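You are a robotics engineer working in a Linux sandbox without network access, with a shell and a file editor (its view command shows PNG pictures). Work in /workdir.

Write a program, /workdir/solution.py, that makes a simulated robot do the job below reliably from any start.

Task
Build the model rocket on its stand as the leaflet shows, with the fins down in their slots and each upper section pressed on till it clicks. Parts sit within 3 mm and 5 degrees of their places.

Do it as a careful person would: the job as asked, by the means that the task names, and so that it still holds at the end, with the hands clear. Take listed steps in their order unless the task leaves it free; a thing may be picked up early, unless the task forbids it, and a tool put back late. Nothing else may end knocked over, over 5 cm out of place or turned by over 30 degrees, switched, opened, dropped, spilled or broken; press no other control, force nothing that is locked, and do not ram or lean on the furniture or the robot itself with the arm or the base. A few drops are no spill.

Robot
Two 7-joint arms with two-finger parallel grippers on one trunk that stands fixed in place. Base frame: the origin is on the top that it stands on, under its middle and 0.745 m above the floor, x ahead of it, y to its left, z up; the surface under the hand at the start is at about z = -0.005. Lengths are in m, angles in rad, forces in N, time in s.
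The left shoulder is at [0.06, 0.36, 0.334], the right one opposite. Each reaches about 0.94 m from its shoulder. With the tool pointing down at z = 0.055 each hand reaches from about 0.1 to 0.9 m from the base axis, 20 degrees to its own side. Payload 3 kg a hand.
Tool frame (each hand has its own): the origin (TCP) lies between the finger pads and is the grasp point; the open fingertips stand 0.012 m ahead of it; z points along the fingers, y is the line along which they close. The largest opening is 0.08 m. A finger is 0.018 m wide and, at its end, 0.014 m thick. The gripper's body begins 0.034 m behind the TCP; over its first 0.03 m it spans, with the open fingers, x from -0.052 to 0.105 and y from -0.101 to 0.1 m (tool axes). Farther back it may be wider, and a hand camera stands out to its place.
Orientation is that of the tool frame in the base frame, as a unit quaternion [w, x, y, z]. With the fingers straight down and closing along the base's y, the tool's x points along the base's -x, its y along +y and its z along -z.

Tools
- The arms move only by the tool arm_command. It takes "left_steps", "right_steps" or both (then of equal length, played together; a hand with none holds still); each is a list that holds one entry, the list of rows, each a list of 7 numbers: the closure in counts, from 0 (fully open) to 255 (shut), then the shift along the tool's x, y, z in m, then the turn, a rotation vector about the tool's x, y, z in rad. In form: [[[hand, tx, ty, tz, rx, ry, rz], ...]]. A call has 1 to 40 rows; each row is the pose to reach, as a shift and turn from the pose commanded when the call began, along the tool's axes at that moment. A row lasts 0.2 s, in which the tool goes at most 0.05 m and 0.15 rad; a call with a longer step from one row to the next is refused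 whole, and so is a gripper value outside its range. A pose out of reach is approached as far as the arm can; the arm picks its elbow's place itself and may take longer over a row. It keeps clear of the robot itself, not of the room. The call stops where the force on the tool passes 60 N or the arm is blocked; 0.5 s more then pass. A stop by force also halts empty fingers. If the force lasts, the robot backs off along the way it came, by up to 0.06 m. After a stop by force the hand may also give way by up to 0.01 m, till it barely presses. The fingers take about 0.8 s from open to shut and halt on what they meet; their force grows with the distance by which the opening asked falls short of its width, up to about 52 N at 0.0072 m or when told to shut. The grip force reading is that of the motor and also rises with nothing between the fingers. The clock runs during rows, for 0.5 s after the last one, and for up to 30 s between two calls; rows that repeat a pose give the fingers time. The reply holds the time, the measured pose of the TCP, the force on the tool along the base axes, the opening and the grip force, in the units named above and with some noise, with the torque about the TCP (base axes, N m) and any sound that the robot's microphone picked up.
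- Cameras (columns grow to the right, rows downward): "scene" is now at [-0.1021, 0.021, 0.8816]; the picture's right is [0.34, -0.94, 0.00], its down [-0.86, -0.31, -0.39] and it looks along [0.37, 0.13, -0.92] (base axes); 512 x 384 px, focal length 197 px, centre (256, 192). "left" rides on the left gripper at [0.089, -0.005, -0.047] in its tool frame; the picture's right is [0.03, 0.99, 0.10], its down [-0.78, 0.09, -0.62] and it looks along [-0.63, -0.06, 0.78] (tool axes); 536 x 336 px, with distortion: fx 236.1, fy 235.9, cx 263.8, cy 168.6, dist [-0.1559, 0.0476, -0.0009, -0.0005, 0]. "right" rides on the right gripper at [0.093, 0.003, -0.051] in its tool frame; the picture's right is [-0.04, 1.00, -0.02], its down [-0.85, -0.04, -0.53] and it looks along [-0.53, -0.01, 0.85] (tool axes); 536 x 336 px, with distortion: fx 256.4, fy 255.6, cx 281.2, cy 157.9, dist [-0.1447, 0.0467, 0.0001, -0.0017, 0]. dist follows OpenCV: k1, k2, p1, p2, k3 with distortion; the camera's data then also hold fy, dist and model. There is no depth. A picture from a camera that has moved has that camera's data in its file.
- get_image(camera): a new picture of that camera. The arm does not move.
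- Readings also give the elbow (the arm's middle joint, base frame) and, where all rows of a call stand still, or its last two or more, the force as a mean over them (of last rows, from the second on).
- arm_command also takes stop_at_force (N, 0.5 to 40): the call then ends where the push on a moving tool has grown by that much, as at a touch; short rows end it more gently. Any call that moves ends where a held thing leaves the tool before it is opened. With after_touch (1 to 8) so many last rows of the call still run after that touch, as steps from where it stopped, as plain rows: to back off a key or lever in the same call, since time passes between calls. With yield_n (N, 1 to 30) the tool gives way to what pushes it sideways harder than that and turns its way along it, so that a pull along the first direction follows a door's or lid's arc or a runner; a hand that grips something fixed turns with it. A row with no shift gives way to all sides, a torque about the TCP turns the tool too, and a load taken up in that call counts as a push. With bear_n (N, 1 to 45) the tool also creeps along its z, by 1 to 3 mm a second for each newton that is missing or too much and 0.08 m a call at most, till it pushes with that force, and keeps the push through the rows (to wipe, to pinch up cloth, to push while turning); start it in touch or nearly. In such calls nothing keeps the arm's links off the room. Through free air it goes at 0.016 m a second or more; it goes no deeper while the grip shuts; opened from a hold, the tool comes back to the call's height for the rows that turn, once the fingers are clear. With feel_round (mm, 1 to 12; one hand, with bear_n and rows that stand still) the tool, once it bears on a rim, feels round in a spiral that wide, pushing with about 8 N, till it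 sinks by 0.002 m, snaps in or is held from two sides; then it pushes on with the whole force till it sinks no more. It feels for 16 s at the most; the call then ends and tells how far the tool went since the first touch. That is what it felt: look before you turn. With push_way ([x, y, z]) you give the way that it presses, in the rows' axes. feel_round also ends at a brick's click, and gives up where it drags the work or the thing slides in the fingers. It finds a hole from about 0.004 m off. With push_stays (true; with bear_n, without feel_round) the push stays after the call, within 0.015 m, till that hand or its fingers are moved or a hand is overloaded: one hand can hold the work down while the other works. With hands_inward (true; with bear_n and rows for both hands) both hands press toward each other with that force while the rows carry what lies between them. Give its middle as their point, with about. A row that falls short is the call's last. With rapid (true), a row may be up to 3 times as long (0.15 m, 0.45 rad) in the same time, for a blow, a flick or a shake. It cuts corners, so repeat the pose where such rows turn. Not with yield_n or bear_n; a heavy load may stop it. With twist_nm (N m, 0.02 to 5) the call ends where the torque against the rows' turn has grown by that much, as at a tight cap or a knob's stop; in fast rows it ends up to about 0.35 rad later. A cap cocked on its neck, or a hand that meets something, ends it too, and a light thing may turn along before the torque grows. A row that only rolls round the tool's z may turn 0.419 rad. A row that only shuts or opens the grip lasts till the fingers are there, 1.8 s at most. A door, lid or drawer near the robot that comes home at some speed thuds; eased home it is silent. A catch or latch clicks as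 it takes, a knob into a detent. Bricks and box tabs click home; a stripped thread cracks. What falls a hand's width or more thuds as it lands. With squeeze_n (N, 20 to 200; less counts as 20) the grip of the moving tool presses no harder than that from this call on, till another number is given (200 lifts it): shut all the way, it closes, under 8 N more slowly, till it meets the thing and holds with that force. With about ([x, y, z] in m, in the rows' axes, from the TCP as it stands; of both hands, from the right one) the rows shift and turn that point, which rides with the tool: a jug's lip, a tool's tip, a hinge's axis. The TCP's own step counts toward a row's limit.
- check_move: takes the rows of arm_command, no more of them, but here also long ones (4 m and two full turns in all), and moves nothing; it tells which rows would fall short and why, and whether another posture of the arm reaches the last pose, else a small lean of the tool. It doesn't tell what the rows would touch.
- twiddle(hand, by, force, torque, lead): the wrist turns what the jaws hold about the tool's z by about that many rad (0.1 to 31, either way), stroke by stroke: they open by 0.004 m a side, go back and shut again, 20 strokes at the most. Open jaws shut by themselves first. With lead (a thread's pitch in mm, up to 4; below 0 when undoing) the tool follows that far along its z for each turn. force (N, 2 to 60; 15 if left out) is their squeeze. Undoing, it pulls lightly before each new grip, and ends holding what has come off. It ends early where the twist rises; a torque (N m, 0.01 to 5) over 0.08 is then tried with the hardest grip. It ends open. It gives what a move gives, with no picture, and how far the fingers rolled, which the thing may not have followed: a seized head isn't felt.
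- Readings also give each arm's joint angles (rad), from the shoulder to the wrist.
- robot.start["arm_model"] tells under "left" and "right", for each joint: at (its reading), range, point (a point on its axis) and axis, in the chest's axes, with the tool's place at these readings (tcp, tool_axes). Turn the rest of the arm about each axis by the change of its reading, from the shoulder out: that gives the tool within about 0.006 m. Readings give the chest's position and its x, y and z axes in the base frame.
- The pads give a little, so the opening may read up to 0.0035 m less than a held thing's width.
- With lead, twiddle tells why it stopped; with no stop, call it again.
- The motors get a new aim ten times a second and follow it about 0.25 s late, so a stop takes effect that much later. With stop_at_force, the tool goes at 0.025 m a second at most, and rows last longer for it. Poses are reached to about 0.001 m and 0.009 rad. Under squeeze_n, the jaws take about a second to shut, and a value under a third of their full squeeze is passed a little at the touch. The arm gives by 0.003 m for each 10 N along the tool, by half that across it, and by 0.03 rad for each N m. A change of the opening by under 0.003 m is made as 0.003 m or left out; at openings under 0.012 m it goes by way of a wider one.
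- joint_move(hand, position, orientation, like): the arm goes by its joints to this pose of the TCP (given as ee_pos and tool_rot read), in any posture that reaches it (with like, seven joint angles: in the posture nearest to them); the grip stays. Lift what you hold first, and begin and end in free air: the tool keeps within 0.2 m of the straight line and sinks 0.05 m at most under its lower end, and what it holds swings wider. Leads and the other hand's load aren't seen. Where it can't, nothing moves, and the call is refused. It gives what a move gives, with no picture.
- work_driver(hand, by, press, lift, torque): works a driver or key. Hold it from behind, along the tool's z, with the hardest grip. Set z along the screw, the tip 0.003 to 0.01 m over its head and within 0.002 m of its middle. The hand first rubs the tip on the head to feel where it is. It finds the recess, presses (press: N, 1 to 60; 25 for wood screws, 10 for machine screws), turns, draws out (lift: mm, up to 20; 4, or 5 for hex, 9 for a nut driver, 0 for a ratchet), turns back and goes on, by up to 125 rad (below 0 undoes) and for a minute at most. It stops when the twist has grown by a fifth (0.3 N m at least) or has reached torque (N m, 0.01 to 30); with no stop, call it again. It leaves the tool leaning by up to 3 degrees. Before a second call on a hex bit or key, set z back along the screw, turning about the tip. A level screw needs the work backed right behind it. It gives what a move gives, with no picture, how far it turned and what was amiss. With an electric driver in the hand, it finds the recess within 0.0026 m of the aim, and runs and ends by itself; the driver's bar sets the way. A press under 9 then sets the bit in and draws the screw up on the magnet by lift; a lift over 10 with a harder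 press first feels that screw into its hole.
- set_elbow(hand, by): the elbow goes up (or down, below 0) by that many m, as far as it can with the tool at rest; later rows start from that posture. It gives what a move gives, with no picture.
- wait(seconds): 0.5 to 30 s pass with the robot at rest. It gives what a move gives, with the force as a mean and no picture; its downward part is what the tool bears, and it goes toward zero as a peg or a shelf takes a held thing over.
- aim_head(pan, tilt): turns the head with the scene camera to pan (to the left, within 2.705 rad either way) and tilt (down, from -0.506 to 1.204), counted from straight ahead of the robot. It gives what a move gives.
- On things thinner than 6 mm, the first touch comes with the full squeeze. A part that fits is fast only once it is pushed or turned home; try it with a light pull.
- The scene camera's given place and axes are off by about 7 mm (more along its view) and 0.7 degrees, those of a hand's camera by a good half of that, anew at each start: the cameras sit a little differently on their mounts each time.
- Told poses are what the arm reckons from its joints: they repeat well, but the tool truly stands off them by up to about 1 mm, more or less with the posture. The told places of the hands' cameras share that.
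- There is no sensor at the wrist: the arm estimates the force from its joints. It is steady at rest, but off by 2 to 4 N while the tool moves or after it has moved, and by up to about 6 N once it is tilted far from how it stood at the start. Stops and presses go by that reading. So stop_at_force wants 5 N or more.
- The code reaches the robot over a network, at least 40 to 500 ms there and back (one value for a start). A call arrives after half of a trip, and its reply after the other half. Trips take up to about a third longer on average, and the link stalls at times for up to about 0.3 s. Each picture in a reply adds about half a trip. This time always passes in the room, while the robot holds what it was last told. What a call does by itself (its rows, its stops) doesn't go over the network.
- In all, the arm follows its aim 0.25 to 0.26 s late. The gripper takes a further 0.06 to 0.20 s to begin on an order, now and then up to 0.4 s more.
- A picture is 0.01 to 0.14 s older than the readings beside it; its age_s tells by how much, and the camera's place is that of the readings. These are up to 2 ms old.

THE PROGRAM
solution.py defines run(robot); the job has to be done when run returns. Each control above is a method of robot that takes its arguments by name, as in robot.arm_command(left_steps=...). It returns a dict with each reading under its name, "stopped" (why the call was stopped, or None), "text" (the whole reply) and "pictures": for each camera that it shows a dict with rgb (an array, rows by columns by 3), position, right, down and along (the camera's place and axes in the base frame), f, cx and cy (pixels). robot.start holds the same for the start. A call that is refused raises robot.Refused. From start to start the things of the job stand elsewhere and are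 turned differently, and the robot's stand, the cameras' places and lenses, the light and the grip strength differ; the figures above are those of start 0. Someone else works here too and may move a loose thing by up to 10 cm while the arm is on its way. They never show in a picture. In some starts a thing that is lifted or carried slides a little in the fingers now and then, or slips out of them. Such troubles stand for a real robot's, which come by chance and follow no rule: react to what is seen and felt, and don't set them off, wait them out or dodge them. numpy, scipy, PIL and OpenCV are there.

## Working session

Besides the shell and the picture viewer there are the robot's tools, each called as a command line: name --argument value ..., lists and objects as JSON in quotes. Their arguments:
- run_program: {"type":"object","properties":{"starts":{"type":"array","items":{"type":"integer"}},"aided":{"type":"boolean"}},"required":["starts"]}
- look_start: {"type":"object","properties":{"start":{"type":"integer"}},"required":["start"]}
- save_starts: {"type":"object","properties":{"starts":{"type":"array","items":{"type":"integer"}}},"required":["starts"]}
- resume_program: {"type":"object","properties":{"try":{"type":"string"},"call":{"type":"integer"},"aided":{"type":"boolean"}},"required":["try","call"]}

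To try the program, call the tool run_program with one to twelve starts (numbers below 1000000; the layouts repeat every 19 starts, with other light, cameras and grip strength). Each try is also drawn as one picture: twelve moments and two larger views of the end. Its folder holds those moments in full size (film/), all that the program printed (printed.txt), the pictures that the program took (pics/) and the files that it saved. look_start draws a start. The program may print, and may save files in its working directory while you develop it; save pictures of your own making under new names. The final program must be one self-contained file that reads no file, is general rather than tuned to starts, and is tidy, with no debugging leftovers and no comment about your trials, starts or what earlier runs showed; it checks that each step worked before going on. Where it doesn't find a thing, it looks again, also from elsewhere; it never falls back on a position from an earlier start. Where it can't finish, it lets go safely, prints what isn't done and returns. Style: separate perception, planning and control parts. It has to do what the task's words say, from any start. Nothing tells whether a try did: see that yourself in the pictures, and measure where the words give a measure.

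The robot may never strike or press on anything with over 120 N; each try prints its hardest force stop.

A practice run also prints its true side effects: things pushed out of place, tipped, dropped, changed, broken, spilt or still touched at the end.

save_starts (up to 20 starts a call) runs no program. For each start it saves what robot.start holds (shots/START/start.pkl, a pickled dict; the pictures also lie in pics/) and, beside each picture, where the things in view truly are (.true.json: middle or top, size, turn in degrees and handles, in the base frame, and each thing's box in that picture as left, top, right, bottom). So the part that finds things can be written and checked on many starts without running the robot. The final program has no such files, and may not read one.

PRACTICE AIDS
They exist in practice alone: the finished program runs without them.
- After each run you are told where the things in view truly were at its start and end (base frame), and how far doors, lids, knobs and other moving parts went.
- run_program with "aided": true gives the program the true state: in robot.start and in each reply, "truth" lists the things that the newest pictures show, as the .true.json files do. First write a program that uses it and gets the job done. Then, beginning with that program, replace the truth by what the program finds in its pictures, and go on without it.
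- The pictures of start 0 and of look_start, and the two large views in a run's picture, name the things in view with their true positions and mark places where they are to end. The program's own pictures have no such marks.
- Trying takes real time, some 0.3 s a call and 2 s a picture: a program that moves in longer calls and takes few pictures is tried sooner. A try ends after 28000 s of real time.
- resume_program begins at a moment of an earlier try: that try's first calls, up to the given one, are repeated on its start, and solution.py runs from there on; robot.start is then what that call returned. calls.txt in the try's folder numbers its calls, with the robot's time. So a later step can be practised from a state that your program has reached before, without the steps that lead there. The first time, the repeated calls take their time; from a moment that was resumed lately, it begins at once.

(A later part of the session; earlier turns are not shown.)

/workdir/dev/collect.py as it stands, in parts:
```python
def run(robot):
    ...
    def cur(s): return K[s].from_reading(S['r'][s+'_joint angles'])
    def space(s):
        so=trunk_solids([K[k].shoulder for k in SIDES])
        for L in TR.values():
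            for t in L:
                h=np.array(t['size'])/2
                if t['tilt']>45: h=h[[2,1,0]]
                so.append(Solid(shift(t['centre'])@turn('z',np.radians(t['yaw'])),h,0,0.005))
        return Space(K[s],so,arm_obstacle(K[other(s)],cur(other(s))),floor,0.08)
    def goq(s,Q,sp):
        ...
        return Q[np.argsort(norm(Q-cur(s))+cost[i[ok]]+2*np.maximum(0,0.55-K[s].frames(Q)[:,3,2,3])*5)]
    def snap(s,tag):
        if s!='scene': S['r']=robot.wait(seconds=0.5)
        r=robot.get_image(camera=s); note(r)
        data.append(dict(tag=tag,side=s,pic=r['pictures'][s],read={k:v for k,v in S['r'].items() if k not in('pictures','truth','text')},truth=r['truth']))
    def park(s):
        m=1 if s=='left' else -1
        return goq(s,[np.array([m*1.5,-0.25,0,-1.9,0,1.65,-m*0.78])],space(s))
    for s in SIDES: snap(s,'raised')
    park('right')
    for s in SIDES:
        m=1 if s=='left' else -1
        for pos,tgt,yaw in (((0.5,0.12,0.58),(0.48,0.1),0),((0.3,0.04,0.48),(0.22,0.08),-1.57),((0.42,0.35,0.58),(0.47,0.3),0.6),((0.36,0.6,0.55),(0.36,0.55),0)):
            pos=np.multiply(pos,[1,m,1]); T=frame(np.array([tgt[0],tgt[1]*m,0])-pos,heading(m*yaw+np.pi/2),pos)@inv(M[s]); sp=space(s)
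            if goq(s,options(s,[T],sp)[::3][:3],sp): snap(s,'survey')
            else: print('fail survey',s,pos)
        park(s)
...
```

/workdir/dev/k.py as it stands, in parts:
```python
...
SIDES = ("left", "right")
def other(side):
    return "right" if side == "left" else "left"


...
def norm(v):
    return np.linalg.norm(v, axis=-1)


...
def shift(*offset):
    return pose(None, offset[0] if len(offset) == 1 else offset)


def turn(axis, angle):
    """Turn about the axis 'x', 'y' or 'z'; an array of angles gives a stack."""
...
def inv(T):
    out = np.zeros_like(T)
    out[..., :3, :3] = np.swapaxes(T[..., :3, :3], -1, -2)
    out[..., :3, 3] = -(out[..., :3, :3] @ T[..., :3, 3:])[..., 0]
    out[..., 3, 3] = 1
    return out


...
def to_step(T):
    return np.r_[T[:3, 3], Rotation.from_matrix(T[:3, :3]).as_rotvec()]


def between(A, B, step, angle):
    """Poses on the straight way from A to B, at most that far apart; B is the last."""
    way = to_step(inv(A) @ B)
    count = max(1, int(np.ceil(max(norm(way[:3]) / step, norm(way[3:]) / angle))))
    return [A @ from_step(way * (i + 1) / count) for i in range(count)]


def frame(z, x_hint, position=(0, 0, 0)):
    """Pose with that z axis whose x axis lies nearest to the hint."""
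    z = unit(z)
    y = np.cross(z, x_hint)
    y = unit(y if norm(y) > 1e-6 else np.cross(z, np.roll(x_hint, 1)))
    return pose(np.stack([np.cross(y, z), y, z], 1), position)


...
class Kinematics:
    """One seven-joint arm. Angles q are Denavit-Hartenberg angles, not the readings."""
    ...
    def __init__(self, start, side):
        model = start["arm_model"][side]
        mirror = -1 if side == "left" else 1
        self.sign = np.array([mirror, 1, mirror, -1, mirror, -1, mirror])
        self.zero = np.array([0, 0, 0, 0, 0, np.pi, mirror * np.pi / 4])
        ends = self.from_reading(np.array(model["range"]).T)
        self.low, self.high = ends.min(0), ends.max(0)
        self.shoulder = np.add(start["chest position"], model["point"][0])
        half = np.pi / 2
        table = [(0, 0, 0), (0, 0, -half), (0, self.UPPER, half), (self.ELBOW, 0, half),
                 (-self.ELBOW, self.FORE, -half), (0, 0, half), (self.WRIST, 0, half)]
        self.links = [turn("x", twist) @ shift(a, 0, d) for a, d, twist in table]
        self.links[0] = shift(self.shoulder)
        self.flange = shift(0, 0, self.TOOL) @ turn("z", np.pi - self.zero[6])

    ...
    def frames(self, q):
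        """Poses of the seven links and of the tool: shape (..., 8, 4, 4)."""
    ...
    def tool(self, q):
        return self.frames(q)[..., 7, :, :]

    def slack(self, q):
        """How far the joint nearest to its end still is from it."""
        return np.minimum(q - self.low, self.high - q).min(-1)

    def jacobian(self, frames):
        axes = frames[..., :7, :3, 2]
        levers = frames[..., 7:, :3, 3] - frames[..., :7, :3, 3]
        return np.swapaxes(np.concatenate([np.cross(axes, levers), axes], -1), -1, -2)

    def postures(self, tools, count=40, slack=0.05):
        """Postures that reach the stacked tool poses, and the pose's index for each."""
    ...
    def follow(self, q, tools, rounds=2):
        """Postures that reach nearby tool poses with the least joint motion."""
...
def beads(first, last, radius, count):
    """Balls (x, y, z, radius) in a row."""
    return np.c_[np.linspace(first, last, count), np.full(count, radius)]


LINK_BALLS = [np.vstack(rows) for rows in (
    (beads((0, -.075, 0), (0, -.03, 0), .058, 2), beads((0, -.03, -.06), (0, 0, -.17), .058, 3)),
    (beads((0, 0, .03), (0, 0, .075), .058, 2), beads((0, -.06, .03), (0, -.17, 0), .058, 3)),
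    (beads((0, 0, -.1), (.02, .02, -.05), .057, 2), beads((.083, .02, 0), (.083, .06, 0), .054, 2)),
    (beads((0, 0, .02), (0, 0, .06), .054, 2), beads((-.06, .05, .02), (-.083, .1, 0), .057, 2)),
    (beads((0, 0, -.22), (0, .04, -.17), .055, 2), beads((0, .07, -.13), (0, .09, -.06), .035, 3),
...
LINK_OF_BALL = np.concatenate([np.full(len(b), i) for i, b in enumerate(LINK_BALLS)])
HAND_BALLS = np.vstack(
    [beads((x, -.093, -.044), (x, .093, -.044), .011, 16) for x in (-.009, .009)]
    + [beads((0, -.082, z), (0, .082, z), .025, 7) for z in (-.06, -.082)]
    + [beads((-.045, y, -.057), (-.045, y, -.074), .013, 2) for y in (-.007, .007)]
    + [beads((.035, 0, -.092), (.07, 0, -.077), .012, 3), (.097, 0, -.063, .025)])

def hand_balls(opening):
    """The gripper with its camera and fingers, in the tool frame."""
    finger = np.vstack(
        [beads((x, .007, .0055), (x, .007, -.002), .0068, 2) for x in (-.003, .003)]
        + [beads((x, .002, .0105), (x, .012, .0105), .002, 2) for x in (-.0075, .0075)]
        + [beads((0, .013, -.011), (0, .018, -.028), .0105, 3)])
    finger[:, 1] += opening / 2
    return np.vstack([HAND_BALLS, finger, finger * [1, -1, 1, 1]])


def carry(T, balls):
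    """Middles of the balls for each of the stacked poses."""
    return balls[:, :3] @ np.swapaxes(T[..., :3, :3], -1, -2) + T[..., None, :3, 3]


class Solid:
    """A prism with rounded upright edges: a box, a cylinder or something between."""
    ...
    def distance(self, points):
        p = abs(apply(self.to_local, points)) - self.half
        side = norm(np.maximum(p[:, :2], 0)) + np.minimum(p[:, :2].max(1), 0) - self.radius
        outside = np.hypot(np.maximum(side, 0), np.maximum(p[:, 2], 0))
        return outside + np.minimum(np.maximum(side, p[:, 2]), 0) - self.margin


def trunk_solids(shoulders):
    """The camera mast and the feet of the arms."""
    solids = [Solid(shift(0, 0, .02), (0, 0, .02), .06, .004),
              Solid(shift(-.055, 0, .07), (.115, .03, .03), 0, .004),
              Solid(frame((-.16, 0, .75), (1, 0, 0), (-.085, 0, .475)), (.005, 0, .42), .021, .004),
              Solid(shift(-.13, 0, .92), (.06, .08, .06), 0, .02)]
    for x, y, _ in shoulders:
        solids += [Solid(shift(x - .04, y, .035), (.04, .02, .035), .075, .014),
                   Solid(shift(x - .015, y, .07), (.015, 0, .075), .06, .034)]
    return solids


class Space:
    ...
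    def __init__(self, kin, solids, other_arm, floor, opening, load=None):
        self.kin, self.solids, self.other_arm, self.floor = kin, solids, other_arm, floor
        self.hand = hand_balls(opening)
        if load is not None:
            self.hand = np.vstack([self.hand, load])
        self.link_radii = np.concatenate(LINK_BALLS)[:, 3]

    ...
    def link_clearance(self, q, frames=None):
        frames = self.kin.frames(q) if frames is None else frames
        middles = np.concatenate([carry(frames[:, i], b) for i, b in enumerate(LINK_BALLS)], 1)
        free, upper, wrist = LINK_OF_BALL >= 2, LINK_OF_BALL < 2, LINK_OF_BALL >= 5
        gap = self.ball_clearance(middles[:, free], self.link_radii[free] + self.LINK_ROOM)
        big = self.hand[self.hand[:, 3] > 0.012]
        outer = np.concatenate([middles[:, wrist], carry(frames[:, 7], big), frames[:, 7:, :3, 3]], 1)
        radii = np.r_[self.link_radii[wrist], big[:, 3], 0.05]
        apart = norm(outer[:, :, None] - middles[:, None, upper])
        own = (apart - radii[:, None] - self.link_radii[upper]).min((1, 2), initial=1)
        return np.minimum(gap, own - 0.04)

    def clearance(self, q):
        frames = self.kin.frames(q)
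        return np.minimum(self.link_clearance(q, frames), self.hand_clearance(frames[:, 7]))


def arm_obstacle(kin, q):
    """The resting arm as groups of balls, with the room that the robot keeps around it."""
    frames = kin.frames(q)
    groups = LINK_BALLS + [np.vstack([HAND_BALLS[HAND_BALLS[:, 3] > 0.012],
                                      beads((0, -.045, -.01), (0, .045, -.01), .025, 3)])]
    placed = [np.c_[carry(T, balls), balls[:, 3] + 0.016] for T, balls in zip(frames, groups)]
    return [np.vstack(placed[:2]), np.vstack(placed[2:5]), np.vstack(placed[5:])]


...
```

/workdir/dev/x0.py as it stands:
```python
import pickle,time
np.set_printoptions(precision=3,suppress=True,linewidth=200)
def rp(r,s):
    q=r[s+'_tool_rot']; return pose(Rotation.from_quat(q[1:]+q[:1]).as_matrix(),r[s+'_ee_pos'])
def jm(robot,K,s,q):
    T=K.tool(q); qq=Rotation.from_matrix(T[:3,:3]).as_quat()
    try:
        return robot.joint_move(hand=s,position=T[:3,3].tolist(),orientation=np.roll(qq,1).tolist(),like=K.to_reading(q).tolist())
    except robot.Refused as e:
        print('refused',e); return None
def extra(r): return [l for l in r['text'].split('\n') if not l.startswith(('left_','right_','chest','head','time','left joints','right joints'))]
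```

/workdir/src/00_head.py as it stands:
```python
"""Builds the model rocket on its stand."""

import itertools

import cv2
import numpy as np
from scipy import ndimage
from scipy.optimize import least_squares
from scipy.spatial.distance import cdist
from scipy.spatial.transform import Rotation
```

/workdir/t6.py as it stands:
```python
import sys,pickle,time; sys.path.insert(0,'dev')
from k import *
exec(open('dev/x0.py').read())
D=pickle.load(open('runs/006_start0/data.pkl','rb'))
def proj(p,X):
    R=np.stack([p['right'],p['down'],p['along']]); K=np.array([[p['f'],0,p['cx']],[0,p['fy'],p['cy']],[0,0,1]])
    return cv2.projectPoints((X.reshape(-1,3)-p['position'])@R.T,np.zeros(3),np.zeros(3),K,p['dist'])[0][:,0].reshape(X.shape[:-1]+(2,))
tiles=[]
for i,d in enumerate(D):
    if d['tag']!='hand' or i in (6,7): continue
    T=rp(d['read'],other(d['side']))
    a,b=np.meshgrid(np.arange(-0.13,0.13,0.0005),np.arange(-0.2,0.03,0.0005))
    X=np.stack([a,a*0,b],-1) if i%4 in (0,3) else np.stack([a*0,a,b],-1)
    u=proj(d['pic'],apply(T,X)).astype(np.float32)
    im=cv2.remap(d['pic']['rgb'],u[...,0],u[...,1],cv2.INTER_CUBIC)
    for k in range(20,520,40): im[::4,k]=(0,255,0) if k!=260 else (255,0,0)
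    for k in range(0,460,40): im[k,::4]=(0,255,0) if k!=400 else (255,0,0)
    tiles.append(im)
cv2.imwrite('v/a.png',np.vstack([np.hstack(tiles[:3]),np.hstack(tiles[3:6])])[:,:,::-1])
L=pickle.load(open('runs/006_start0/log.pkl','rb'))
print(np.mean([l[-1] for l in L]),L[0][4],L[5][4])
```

View /workdir/v/a.png

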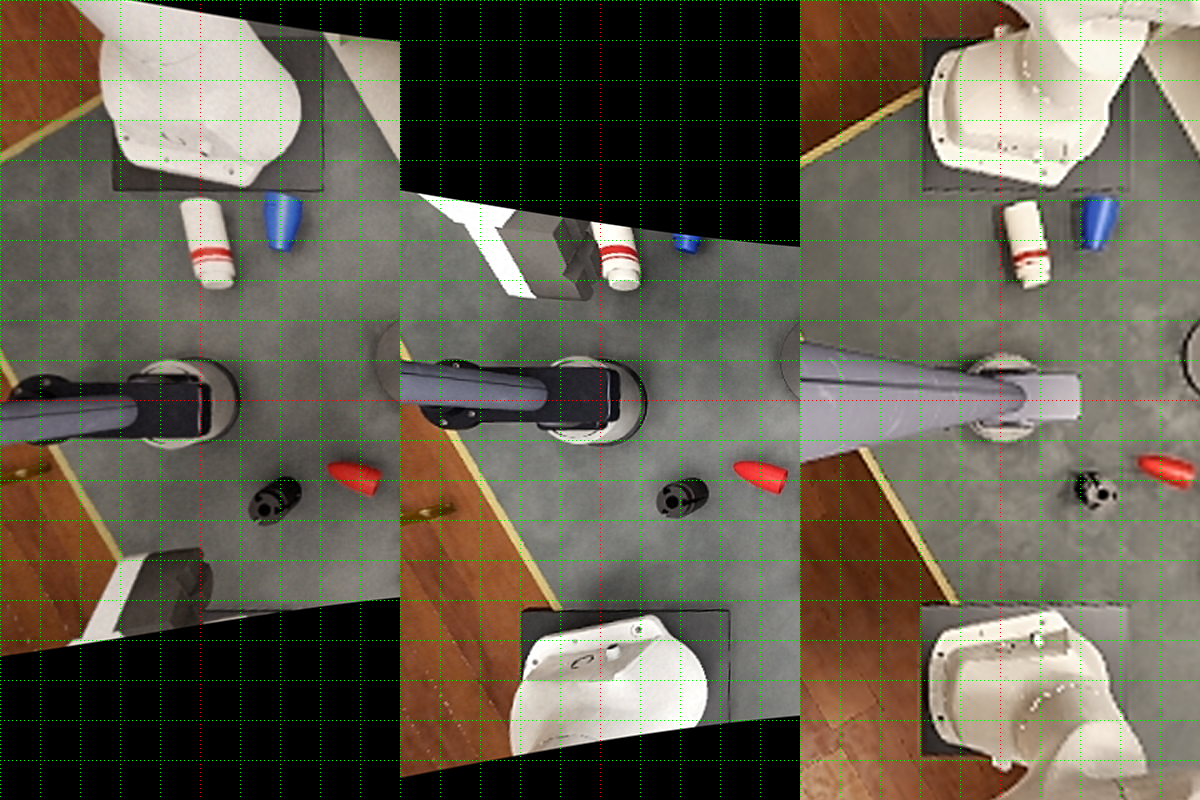

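```bash
cd /workdir; python3 - <<'E'
s=open('src/40_kin.py').read()
s=s.replace('''        mirror = -1 if side == "left" else 1
''','''        self.mirror = mirror = -1 if side == "left" else 1
''')
open('src/40_kin.py','w').write(s)
s=open('src/42_space.py').read()
s=s.replace('''def hand_balls(opening):''','''def link_balls(kin):
    """The links of that arm, each in its own frame: the left arm mirrors the right."""
    flips = ([1, kin.mirror, 1, 1], [1, 1, kin.mirror, 1])
    return [balls * flips[i % 2] for i, balls in enumerate(LINK_BALLS)]


def hand_balls(opening):''')
s=s.replace("        self.link_radii = np.concatenate(LINK_BALLS)[:, 3]","        self.links = link_balls(kin)\n        self.link_radii = np.concatenate(self.links)[:, 3]")
s=s.replace("[carry(frames[:, i], b) for i, b in enumerate(LINK_BALLS)]","[carry(frames[:, i], b) for i, b in enumerate(self.links)]")
s=s.replace("""    groups = LINK_BALLS + [np.vstack([HAND_BALLS[HAND_BALLS[:, 3] > 0.012],
                                      beads((0, -.045, -.01), (0, .045, -.01), .025, 3)])]""","""    fingers = beads((0, -.045, -.01), (0, .045, -.01), .025, 3)
    groups = link_balls(kin) + [np.vstack([HAND_BALLS[HAND_BALLS[:, 3] > 0.012], fingers])]""")
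open('src/42_space.py','w').write(s)
E
cat src/00_head.py src/10_geometry.py src/40_kin.py src/42_space.py > dev/k.py
cat > dev/selfm.py <<'E'
def selfgaps(K,s,Q,qo,opening=0.08):
    k=K[s]; F=k.frames(Q); G=link_balls(k)+[hand_balls(opening)]
    P=np.concatenate([carry(F[:,i],b) for i,b in enumerate(G)],1); R=np.concatenate(G)[:,3]; Lk=np.concatenate([[i]*len(b) for i,b in enumerate(G)])
    fx={'foot':Solid(shift(0,0,.025),(0,0,.025),.052),'brk':Solid(shift(-.04,0,.075),(.105,.027,.025)),'pole':Solid(frame((-.16,0,.75),(1,0,0),(-.085,0,.475)),(.005,0,.42),.02)}
    for ss in SIDES:
        x,y,_=K[ss].shoulder; n='own' if ss==s else 'oth'
        fx[n+'base']=Solid(shift(x-.045,y,.02),(.06,.035,.02),.05); fx[n+'col']=Solid(shift(x-.02,y,.07),(.02,0,.075),.06)
    out={}
    for n,so in fx.items():
        d=so.distance(P.reshape(-1,3)).reshape(P.shape[:2])-R; d[:,Lk<2]=9; out[n]=d
    Fo=K[other(s)].frames(qo); Go=link_balls(K[other(s)])
    for j in (0,1):
        out['otharm%d'%j]=(norm(P[:,:,None]-carry(Fo[j],Go[j]))-Go[j][:,3]).min(2)-R
        d=(norm(P[:,:,None]-P[:,None,Lk==j])-R[Lk==j]).min(2)-R; d[:,Lk<4]=9
        if j==1: d[:,np.flatnonzero(Lk==4)[:3]]=9
        out['ownarm%d'%j]=d
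    return out,Lk
def selfgap(*a): return np.min([d.min(1) for d in selfgaps(*a)[0].values()],0)
E
python3 - <<'E'
s=open('/workdir/dev/collect.py').read()
s=s[:s.index("    for s in SIDES: snap(s,'raised')")]+'''
    rng=np.random.default_rng(int(robot.start['left_ee_pos'][0]*1e4)); log=[]
    park('left'); park('right'); snap('scene','s')
    for s in SIDES:
      k=K[s]; n=0; tr=0
      while n<22 and tr<3000:
        tr+=1
        T=shift(rng.uniform([0,-0.3,0.02],[0.3,0.3,0.05 if rng.random()<0.5 else 0.3]))@turn('z',rng.uniform(-3.14,3.14))@turn('y',np.pi+rng.uniform(-0.9,0.9))
        sp=space(s); qo=cur(other(s))
        Q,_=k.postures(T[None],40,0.15)
        if not len(Q): continue
        g=selfgap(K,s,Q,qo); Q=Q[(g>0.055)&(g<0.075)&(sp.clearance(Q)>0.005)]
        if not len(Q): continue
        q=Q[rng.integers(len(Q))]; path=[]; x=q.copy()
        for i in range(10):
            gr=selfgap(K,s,np.vstack([x,x+np.eye(7)*0.003]),qo); gr=(gr[1:]-gr[0])/0.003
            x=x-gr/max(gr@gr,1e-3)*0.008
            if k.slack(x)<0.03 or carry(k.tool(x),sp.hand)[:,2].min()<floor+0.005: break
            path.append(x)
        if len(path)<4: continue
        n+=1
        if not goq(s,[q],sp) or abs(cur(s)-q).max()>0.3: log.append(('nogo',s,q,cur(s),qo)); continue
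        q1=cur(s); T0=rp(S['r'],s)
        S['r']=r=robot.arm_command(**{s+'_steps':[[[0]+to_step(inv(T0)@Tt).tolist() for Tt in between(T0,k.tool(path[-1]),0.015,0.06)]]})
        log.append(('ac',s,cur(s),extra(r),qo))
        T1=rp(r,s)
        S['r']=r=robot.arm_command(**{s+'_steps':[[[0]+to_step(inv(T1)@Tt).tolist() for Tt in between(T1,T0,0.03,0.1)]]})
        for x in path[1:]:
            r=jm(robot,k,s,x)
            if r: S['r']=r
            log.append(('jm',s,x,cur(s) if r else None,qo))
            if not r or abs(cur(s)-x).max()>0.25: break
        r=jm(robot,k,s,q)
        if r: S['r']=r
      park(s)
    pickle.dump(log,open('log.pkl','wb'))
    print(' '*2500)
'''
open('/workdir/solution.py','w').write(''.join(open('/workdir/dev/'+f).read() for f in ('k.py','x0.py','selfm.py'))+s)
E
```

```text
(no output)
```

run_program --starts '[18,37,56]' --aided true

```text
start 18: the program ran to its end; ended at 679 s after 464 calls; force stops 0; side effects: none; picture: runs/008_start18/film.png
truly, at the start (base frame, m): rocket stand middle [0.378, -0.075, 0.03], turned 180.0 degrees; fin can middle [0.256, 0.174, 0.023], turned 34.0 degrees; rocket fin middle [0.237, -0.177, 0.021], turned -4.0 degrees; rocket fin middle [0.238, -0.225, 0.021], turned -5.0 degrees; rocket fin middle [0.23, -0.273, 0.021], turned -4.0 degrees; body tube middle [0.386, 0.175, 0.014], turned 87.0 degrees; payload bay middle [0.395, 0.066, 0.012], turned 3.0 degrees; nose cone middle [0.223, 0.078, 0.007], turned 156.0 degrees; leaflet middle [0.496, -0.638, 0.125], turned -100.0 degrees; leaflet middle [0.648, 0.229, 0.125], turned 80.0 degrees; planet carrier middle [0.346, -0.546, 0.005], turned -153.0 degrees; leaflet middle [0.571, -0.204, 0.125],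 turned -100.0 degrees; ring gear middle [0.239, -0.491, 0.007], turned -99.0 degrees; gearbox bridge middle [0.305, -0.738, -0.004], turned -128.0 degrees; fin holder middle [0.235, -0.225, 0.001], turned -94.0 degrees; deck nut middle [0.833, -0.329, -0.001], turned 111.0 degrees
truly, at the end (base frame, m): rocket stand middle [0.378, -0.075, 0.03], turned 180.0 degrees; fin can middle [0.268, 0.224, 0.014], turned 132.0 degrees; rocket fin middle [0.237, -0.177, 0.021], turned -4.0 degrees; rocket fin middle [0.238, -0.225, 0.021], turned -5.0 degrees; rocket fin middle [0.23, -0.273, 0.021], turned -4.0 degrees; body tube middle [0.442, 0.178, 0.014], turned 1.0 degrees; payload bay middle [0.395, 0.066, 0.012], turned 3.0 degrees; nose cone middle [0.239, 0.119, 0.007], turned 67.0 degrees

start 37: the program ran to its end; ended at 898 s after 507 calls; force stops 1, the hardest at 78 N; side effects: none; picture: runs/008_start37/film.png
truly, at the start (base frame, m): rocket stand middle [0.378, -0.075, 0.03], turned 180.0 degrees; fin can middle [0.256, 0.174, 0.023], turned 34.0 degrees; body tube middle [0.386, 0.175, 0.014], turned 87.0 degrees; payload bay middle [0.394, 0.066, 0.012], turned 3.0 degrees; nose cone middle [0.221, 0.079, 0.007], turned 156.0 degrees; leaflet middle [0.571, -0.204, 0.125], turned -100.0 degrees; leaflet middle [0.648, 0.229, 0.125], turned 80.0 degrees; leaflet middle [0.496, -0.638, 0.125], turned -100.0 degrees; planet carrier middle [0.346, -0.546, 0.005], turned -153.0 degrees; ring gear middle [0.239, -0.491, 0.007], turned -99.0 degrees; fin holder middle [0.235, -0.225, 0.001], turned -94.0 degrees
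truly, at the end (base frame, m): rocket stand middle [0.378, -0.075, 0.03], turned 180.0 degrees; fin can middle [0.256, 0.174, 0.023], turned 34.0 degrees; rocket fin middle [0.199, -0.285, 0.021], turned -2.0 degrees; rocket fin middle [0.193, -0.333, 0.021], turned -2.0 degrees; body tube middle [0.386, 0.175, 0.014], turned 87.0 degrees; payload bay middle [0.394, 0.066, 0.012], turned 3.0 degrees; nose cone middle [0.216, 0.082, 0.007], turned 91.0 degrees

start 56: the program ran to its end; ended at 719 s after 496 calls; force stops 0; side effects: none; picture: runs/008_start56/film.png
truly, at the start (base frame, m): rocket stand middle [0.378, -0.075, 0.03], turned 180.0 degrees; fin can middle [0.256, 0.174, 0.023], turned 34.0 degrees; rocket fin middle [0.23, -0.273, 0.021], turned -4.0 degrees; body tube middle [0.386, 0.175, 0.014], turned 87.0 degrees; payload bay middle [0.395, 0.066, 0.012], turned 3.0 degrees; nose cone middle [0.223, 0.078, 0.007], turned 156.0 degrees; leaflet middle [0.648, 0.229, 0.125], turned 80.0 degrees; leaflet middle [0.571, -0.204, 0.125], turned -100.0 degrees; leaflet middle [0.496, -0.638, 0.125], turned -100.0 degrees; flight camera middle [0.873, 0.161, 0.003], turned 4.0 degrees; planet carrier middle [0.346, -0.546, 0.005], turned -153.0 degrees; deck nut middle [0.846, -0.392, -0.001], turned 113.0 degrees
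truly, at the end (base frame, m): rocket stand middle [0.378, -0.075, 0.03], turned 180.0 degrees; fin can middle [0.256, 0.174, 0.023], turned 34.0 degrees; body tube middle [0.386, 0.175, 0.014], turned 87.0 degrees; payload bay middle [0.395, 0.066, 0.012], turned 3.0 degrees; nose cone middle [0.223, 0.078, 0.007], turned 156.0 degrees
```

```bash
cd /workdir; cat > t11.py <<'E'
exec(open('t6.py').read().split('tiles=[]')[0]); exec(open('dev/selfm.py').read())
import glob,collections
st=pickle.load(open('shots/0/start.pkl','rb'))
K={s:Kinematics(st,s) for s in SIDES}
G=collections.defaultdict(lambda:collections.defaultdict(list))
def what(s,q,qo):
    o,Lk=selfgaps(K,s,q[None],qo); n=min(o,key=lambda n:o[n].min()); i=o[n][0].argmin(); j=i-np.flatnonzero(Lk==Lk[i])[0]
    part=str(Lk[i]) if Lk[i]<7 else 'palm' if j<32 else 'hand' if j<46 else 'box' if j<50 else 'cam' if j<54 else 'fing'
    return (n,part),round(o[n].min()*1000)
for f in glob.glob('runs/008*/log.pkl'):
    L=pickle.load(open(f,'rb'))
    for n,l in enumerate(L):
        k,g=what(l[1],l[2],l[4])
        if l[0]=='ac':
            G[k]['acstop' if 'meet' in str(l[3]) else 'acfree'].append(g)
        elif l[0]=='jm':
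            if l[3] is None: G[k]['jref'].append(g)
            else:
                k2,g2=what(l[1],l[3],l[4]); G[k2]['jok'].append(g2)
                if abs(l[3]-l[2]).max()>0.25: G[k]['jdev'].append(g)
        else: G[k]['nogo'].append(g)
for k in sorted(G): print(k,{a:sorted(b)[:3] if a in('jok','acfree') else sorted(b) for a,b in sorted(G[k].items())})
E
python3 t11.py
```

```text
('brk', 'box') {'acfree': [-13, -8], 'jok': [-12, -11, -8]}
('brk', 'cam') {'acfree': [-14, -8, -7], 'jok': [-14, -8, -8]}
('brk', 'fing') {'acfree': [-3], 'acstop': [-8], 'jok': [-6, -3, 2], 'jref': [-12]}
('brk', 'hand') {'acfree': [42], 'jok': [40, 48, 57]}
('brk', 'palm') {'acfree': [-12, -5, 11], 'jok': [-11, -10, -5]}
('otharm0', '5') {'nogo': [70]}
('otharm0', 'cam') {'acstop': [1]}
('otharm1', '4') {'acstop': [15, 24, 26], 'jok': [16, 24, 26], 'jref': [11, 12, 19, 21, 22]}
('otharm1', '5') {'acstop': [4, 12, 14, 15, 23], 'jok': [8, 16, 16], 'jref': [0, 8, 8, 18, 20], 'nogo': [58, 66]}
('otharm1', '6') {'acstop': [-6, 5, 23], 'jok': [13, 26, 26], 'jref': [6, 18]}
('otharm1', 'cam') {'acstop': [2, 13], 'jok': [7, 16, 20], 'jref': [0, 12]}
('otharm1', 'hand') {'acstop': [10, 13, 17], 'jok': [13, 19, 20], 'jref': [3, 11, 12, 15], 'nogo': [56, 60]}
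('otharm1', 'palm') {'acstop': [18, 21, 21], 'jok': [18, 21, 25], 'jref': [11, 20]}
('othbase', 'fing') {'nogo': [55]}
('othbase', 'palm') {'acstop': [20, 27, 27], 'jok': [28, 30, 31], 'jref': [21, 21, 21]}
('othcol', 'cam') {'acstop': [29, 33], 'jok': [31, 36, 39], 'jref': [25, 29]}
('ownarm0', '4') {'acfree': [4, 5, 10], 'acstop': [18], 'jok': [5, 12, 12], 'jref': [-6, 0, 1, 7, 16, 18], 'nogo': [65]}
('ownarm0', '5') {'acfree': [12], 'acstop': [48], 'jok': [10, 20, 28], 'jref': [46]}
('ownarm0', 'hand') {'acfree': [32], 'jok': [28, 30, 36], 'jref': [20]}
('ownarm0', 'palm') {'acfree': [21, 22], 'jok': [25, 29, 39], 'jref': [16]}
('ownarm1', '4') {'acfree': [19, 20, 27], 'acstop': [29], 'jok': [21, 25, 25], 'jref': [13, 16, 21, 23], 'nogo': [70]}
('ownarm1', '5') {'acfree': [48], 'acstop': [6, 7], 'jok': [11, 12, 19], 'jref': [4, 7]}
('ownarm1', 'box') {'acfree': [15], 'acstop': [4], 'jok': [12, 14, 19], 'jref': [4]}
('ownarm1', 'palm') {'nogo': [65]}
('ownbase', 'palm') {'acstop': [30], 'jok': [35, 43, 43], 'jref': [28]}
('owncol', 'cam') {'acstop': [32], 'jok': [40, 49], 'jref': [33]}
('owncol', 'palm') {'acstop': [49], 'jref': [35]}
('pole', '2') {'acfree': [2, 12, 13], 'jok': [0, 2, 3], 'jref': [-11, -10, -9, -5, -5]}
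('pole', '3') {'acfree': [-5, 0, 20], 'jok': [-2, 0, 2], 'jref': [-20, -13, -13]}
('pole', '4') {'acfree': [-14, -8, -7], 'acstop': [-3, 2], 'jok': [-7, -6, -5], 'jref': [-21, -19, -17, -13, -9, -9, -7, -7, -7, -7, -7, -7, -7, -6, -5, -5, -5, -4, -3, -3, -1], 'nogo': [63, 65, 70, 74]}
('pole', '5') {'acstop': [-5, -4, 3], 'jdev': [32], 'jok': [0, 1, 8], 'jref': [-8, -7]}
('pole', '6') {'acstop': [2], 'jok': [1, 8, 17], 'jref': [-7]}
('pole', 'cam') {'acfree': [-15, -12], 'acstop': [-12, -10], 'jok': [-14, -13, -10], 'jref': [-17, -11]}
('pole', 'fing') {'acstop': [-2], 'jok': [3, 11, 20], 'jref': [-5]}
('pole', 'hand') {'acstop': [-7, 0], 'jok': [-1, 3, 5], 'jref': [-9, -4]}
('pole', 'palm') {'nogo': [65]}
```

```bash
cd /workdir; cat > t12.py <<'E'
exec(open('t6.py').read().split('tiles=[]')[0]); exec(open('dev/selfm.py').read())
import glob,re
st=pickle.load(open('shots/0/start.pkl','rb'))
K={s:Kinematics(st,s) for s in SIDES}
def park(s):
    m=1 if s=='left' else -1
    return np.array([m*1.5,-0.25,0,-1.9,0,1.65,-m*0.78])
def span(s,q):
    k=K[s]; T=k.tool(q); out=[]
    for sg in (1,-1):
        x=q.copy(); prev=None; n=0
        while n<60:
            v=np.linalg.svd(k.jacobian(k.frames(x)))[2][-1]
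            v=v*sg if prev is None else v*np.sign(v@prev); prev=v
            x=k.follow(x+0.05*v,T); n+=1
            if k.slack(x)<0: why='lim'; break
            if selfgap(K,s,x[None],park(other(s)))[0]<0.01: why='col'; break
            why='-'
        out.append((round(n*.05,2),why))
    return out
n=0;errs=[]
for f in glob.glob('runs/00[78]*/printed.txt'):
    for l in open(f):
        A=[np.array(x.replace(',',' ').split(),float) for x in re.findall(r'\[([-\d., e]+)\]',l)]
        if l.startswith('DEV'):
            s=l.split()[1]; e=abs(A[0]-A[1]).max(); errs.append(e)
            if e>0.35: print('DEV',s,A[0],'%.2f'%e,'slack %.2f gap %.3f'%(K[s].slack(A[0]),selfgap(K,s,A[0][None],park(other(s)))[0]),span(s,A[0]),l[l.rfind('['):][:60].strip())
        if l.startswith('REF'):
            s=l.split()[1]; Q=np.linspace(A[0],A[1],30); g=selfgap(K,s,Q,A[2]); o,_=selfgaps(K,s,Q,A[2])
            print('REF',s,A[1],'gap %.3f %.3f %.3f'%(g[0],g.min(),g[-1]),min(o,key=lambda n:o[n].min()),span(s,A[1]))
print(np.sort(errs).round(2))
E
python3 t12.py; grep -c noway runs/008*/printed.txt; grep -h refused runs/008*/printed.txt | sort | uniq -c
```

```text
DEV left [-0.216  0.413 -1.018 -2.62  -0.08   3.336 -0.066] 0.45 slack 0.38 gap 0.074 [(3.0, '-'), (3.0, '-')] []
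DEV right [ 0.823 -1.348  0.957 -1.666 -0.442  1.169  0.217] 0.80 slack 0.38 gap 0.181 [(3.0, '-'), (0.85, 'lim')] []
DEV right [ 1.271 -1.493  0.548 -1.496 -1.715  0.872  0.169] 2.51 slack 0.23 gap 0.196 [(3.0, '-'), (1.65, 'lim')] []
DEV right [ 0.862 -1.19   0.417 -2.073 -1.462  0.793 -0.691] 0.60 slack 0.54 gap 0.166 [(2.7, 'col'), (2.3, 'lim')] []
REF right [ 2.175 -1.228 -1.761 -2.86  -1.687  2.279  0.63 ] gap 0.071 -0.002 0.003 ownarm0 [(0.05, 'col'), (0.05, 'col')]
[0.01 0.01 0.01 0.01 0.02 0.02 0.02 0.02 0.02 0.02 0.03 0.03 0.03 0.03 0.03 0.03 0.03 0.03 0.04 0.04 0.04 0.05 0.05 0.06 0.06 0.07 0.07 0.07 0.07 0.07 0.08 0.08 0.08 0.09 0.09 0.1  0.12 0.12 0.16
 0.16 0.16 0.17 0.18 0.18 0.21 0.21 0.3  0.33 0.44 0.6  0.8  2.51]
runs/008_start18/printed.txt:6
runs/008_start37/printed.txt:4
runs/008_start56/printed.txt:1
     83 refused it found no way there; nothing moved
```

```bash
cd /workdir; grep -h DEV runs/008*/printed.txt | grep -o "\['.*" | cut -c1-200 | sort | uniq -c | sort -rn | head -5; python3 - <<'E'
s=open('src/42_space.py').read()
a=s.index('    solids = [Solid(shift(0, 0, .02)'); b=s.index('    return solids')
s=s[:a]+'''    solids = [Solid(shift(0, 0, .025), (0, 0, .025), .052, .002),
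              Solid(shift(-.04, 0, .075), (.105, .027, .025)),
              Solid(frame((-.16, 0, .75), (1, 0, 0), (-.085, 0, .475)), (.005, 0, .42), .02),
              Solid(shift(-.13, 0, .92), (.06, .08, .06), 0, .02)]
    for x, y, _ in shoulders:
        solids += [Solid(shift(x - .045, y, .02), (.06, .035, .02), .05, .026),
                   Solid(shift(x - .02, y, .07), (.02, 0, .075), .06, .031),
                   Solid(shift(x - .03, y, -.004), (.13, .097, .005))]
'''+s[b:]
s=s.replace('"""The camera mast and the feet of the arms."""','"""The camera mast and the feet of the arms, with the room that the robot keeps from them."""')
s=s.replace("balls[:, 3] + 0.016","balls[:, 3] + 0.02")
s=s.replace("free, upper, wrist = LINK_OF_BALL >= 2, LINK_OF_BALL < 2, LINK_OF_BALL >= 5","free, upper = LINK_OF_BALL >= 2, LINK_OF_BALL < 2\n        wrist = np.arange(len(free)) >= np.flatnonzero(LINK_OF_BALL == 4)[3]")
s=s.replace("own - 0.04)","own - 0.032)")
open('src/42_space.py','w').write(s)
E
cat src/00_head.py src/10_geometry.py src/40_kin.py src/42_space.py > dev/k.py; cat dev/k.py dev/x0.py dev/collect.py > solution.py
```

```text
     39 ['stops so far: 1, the hardest at 78 N']
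```

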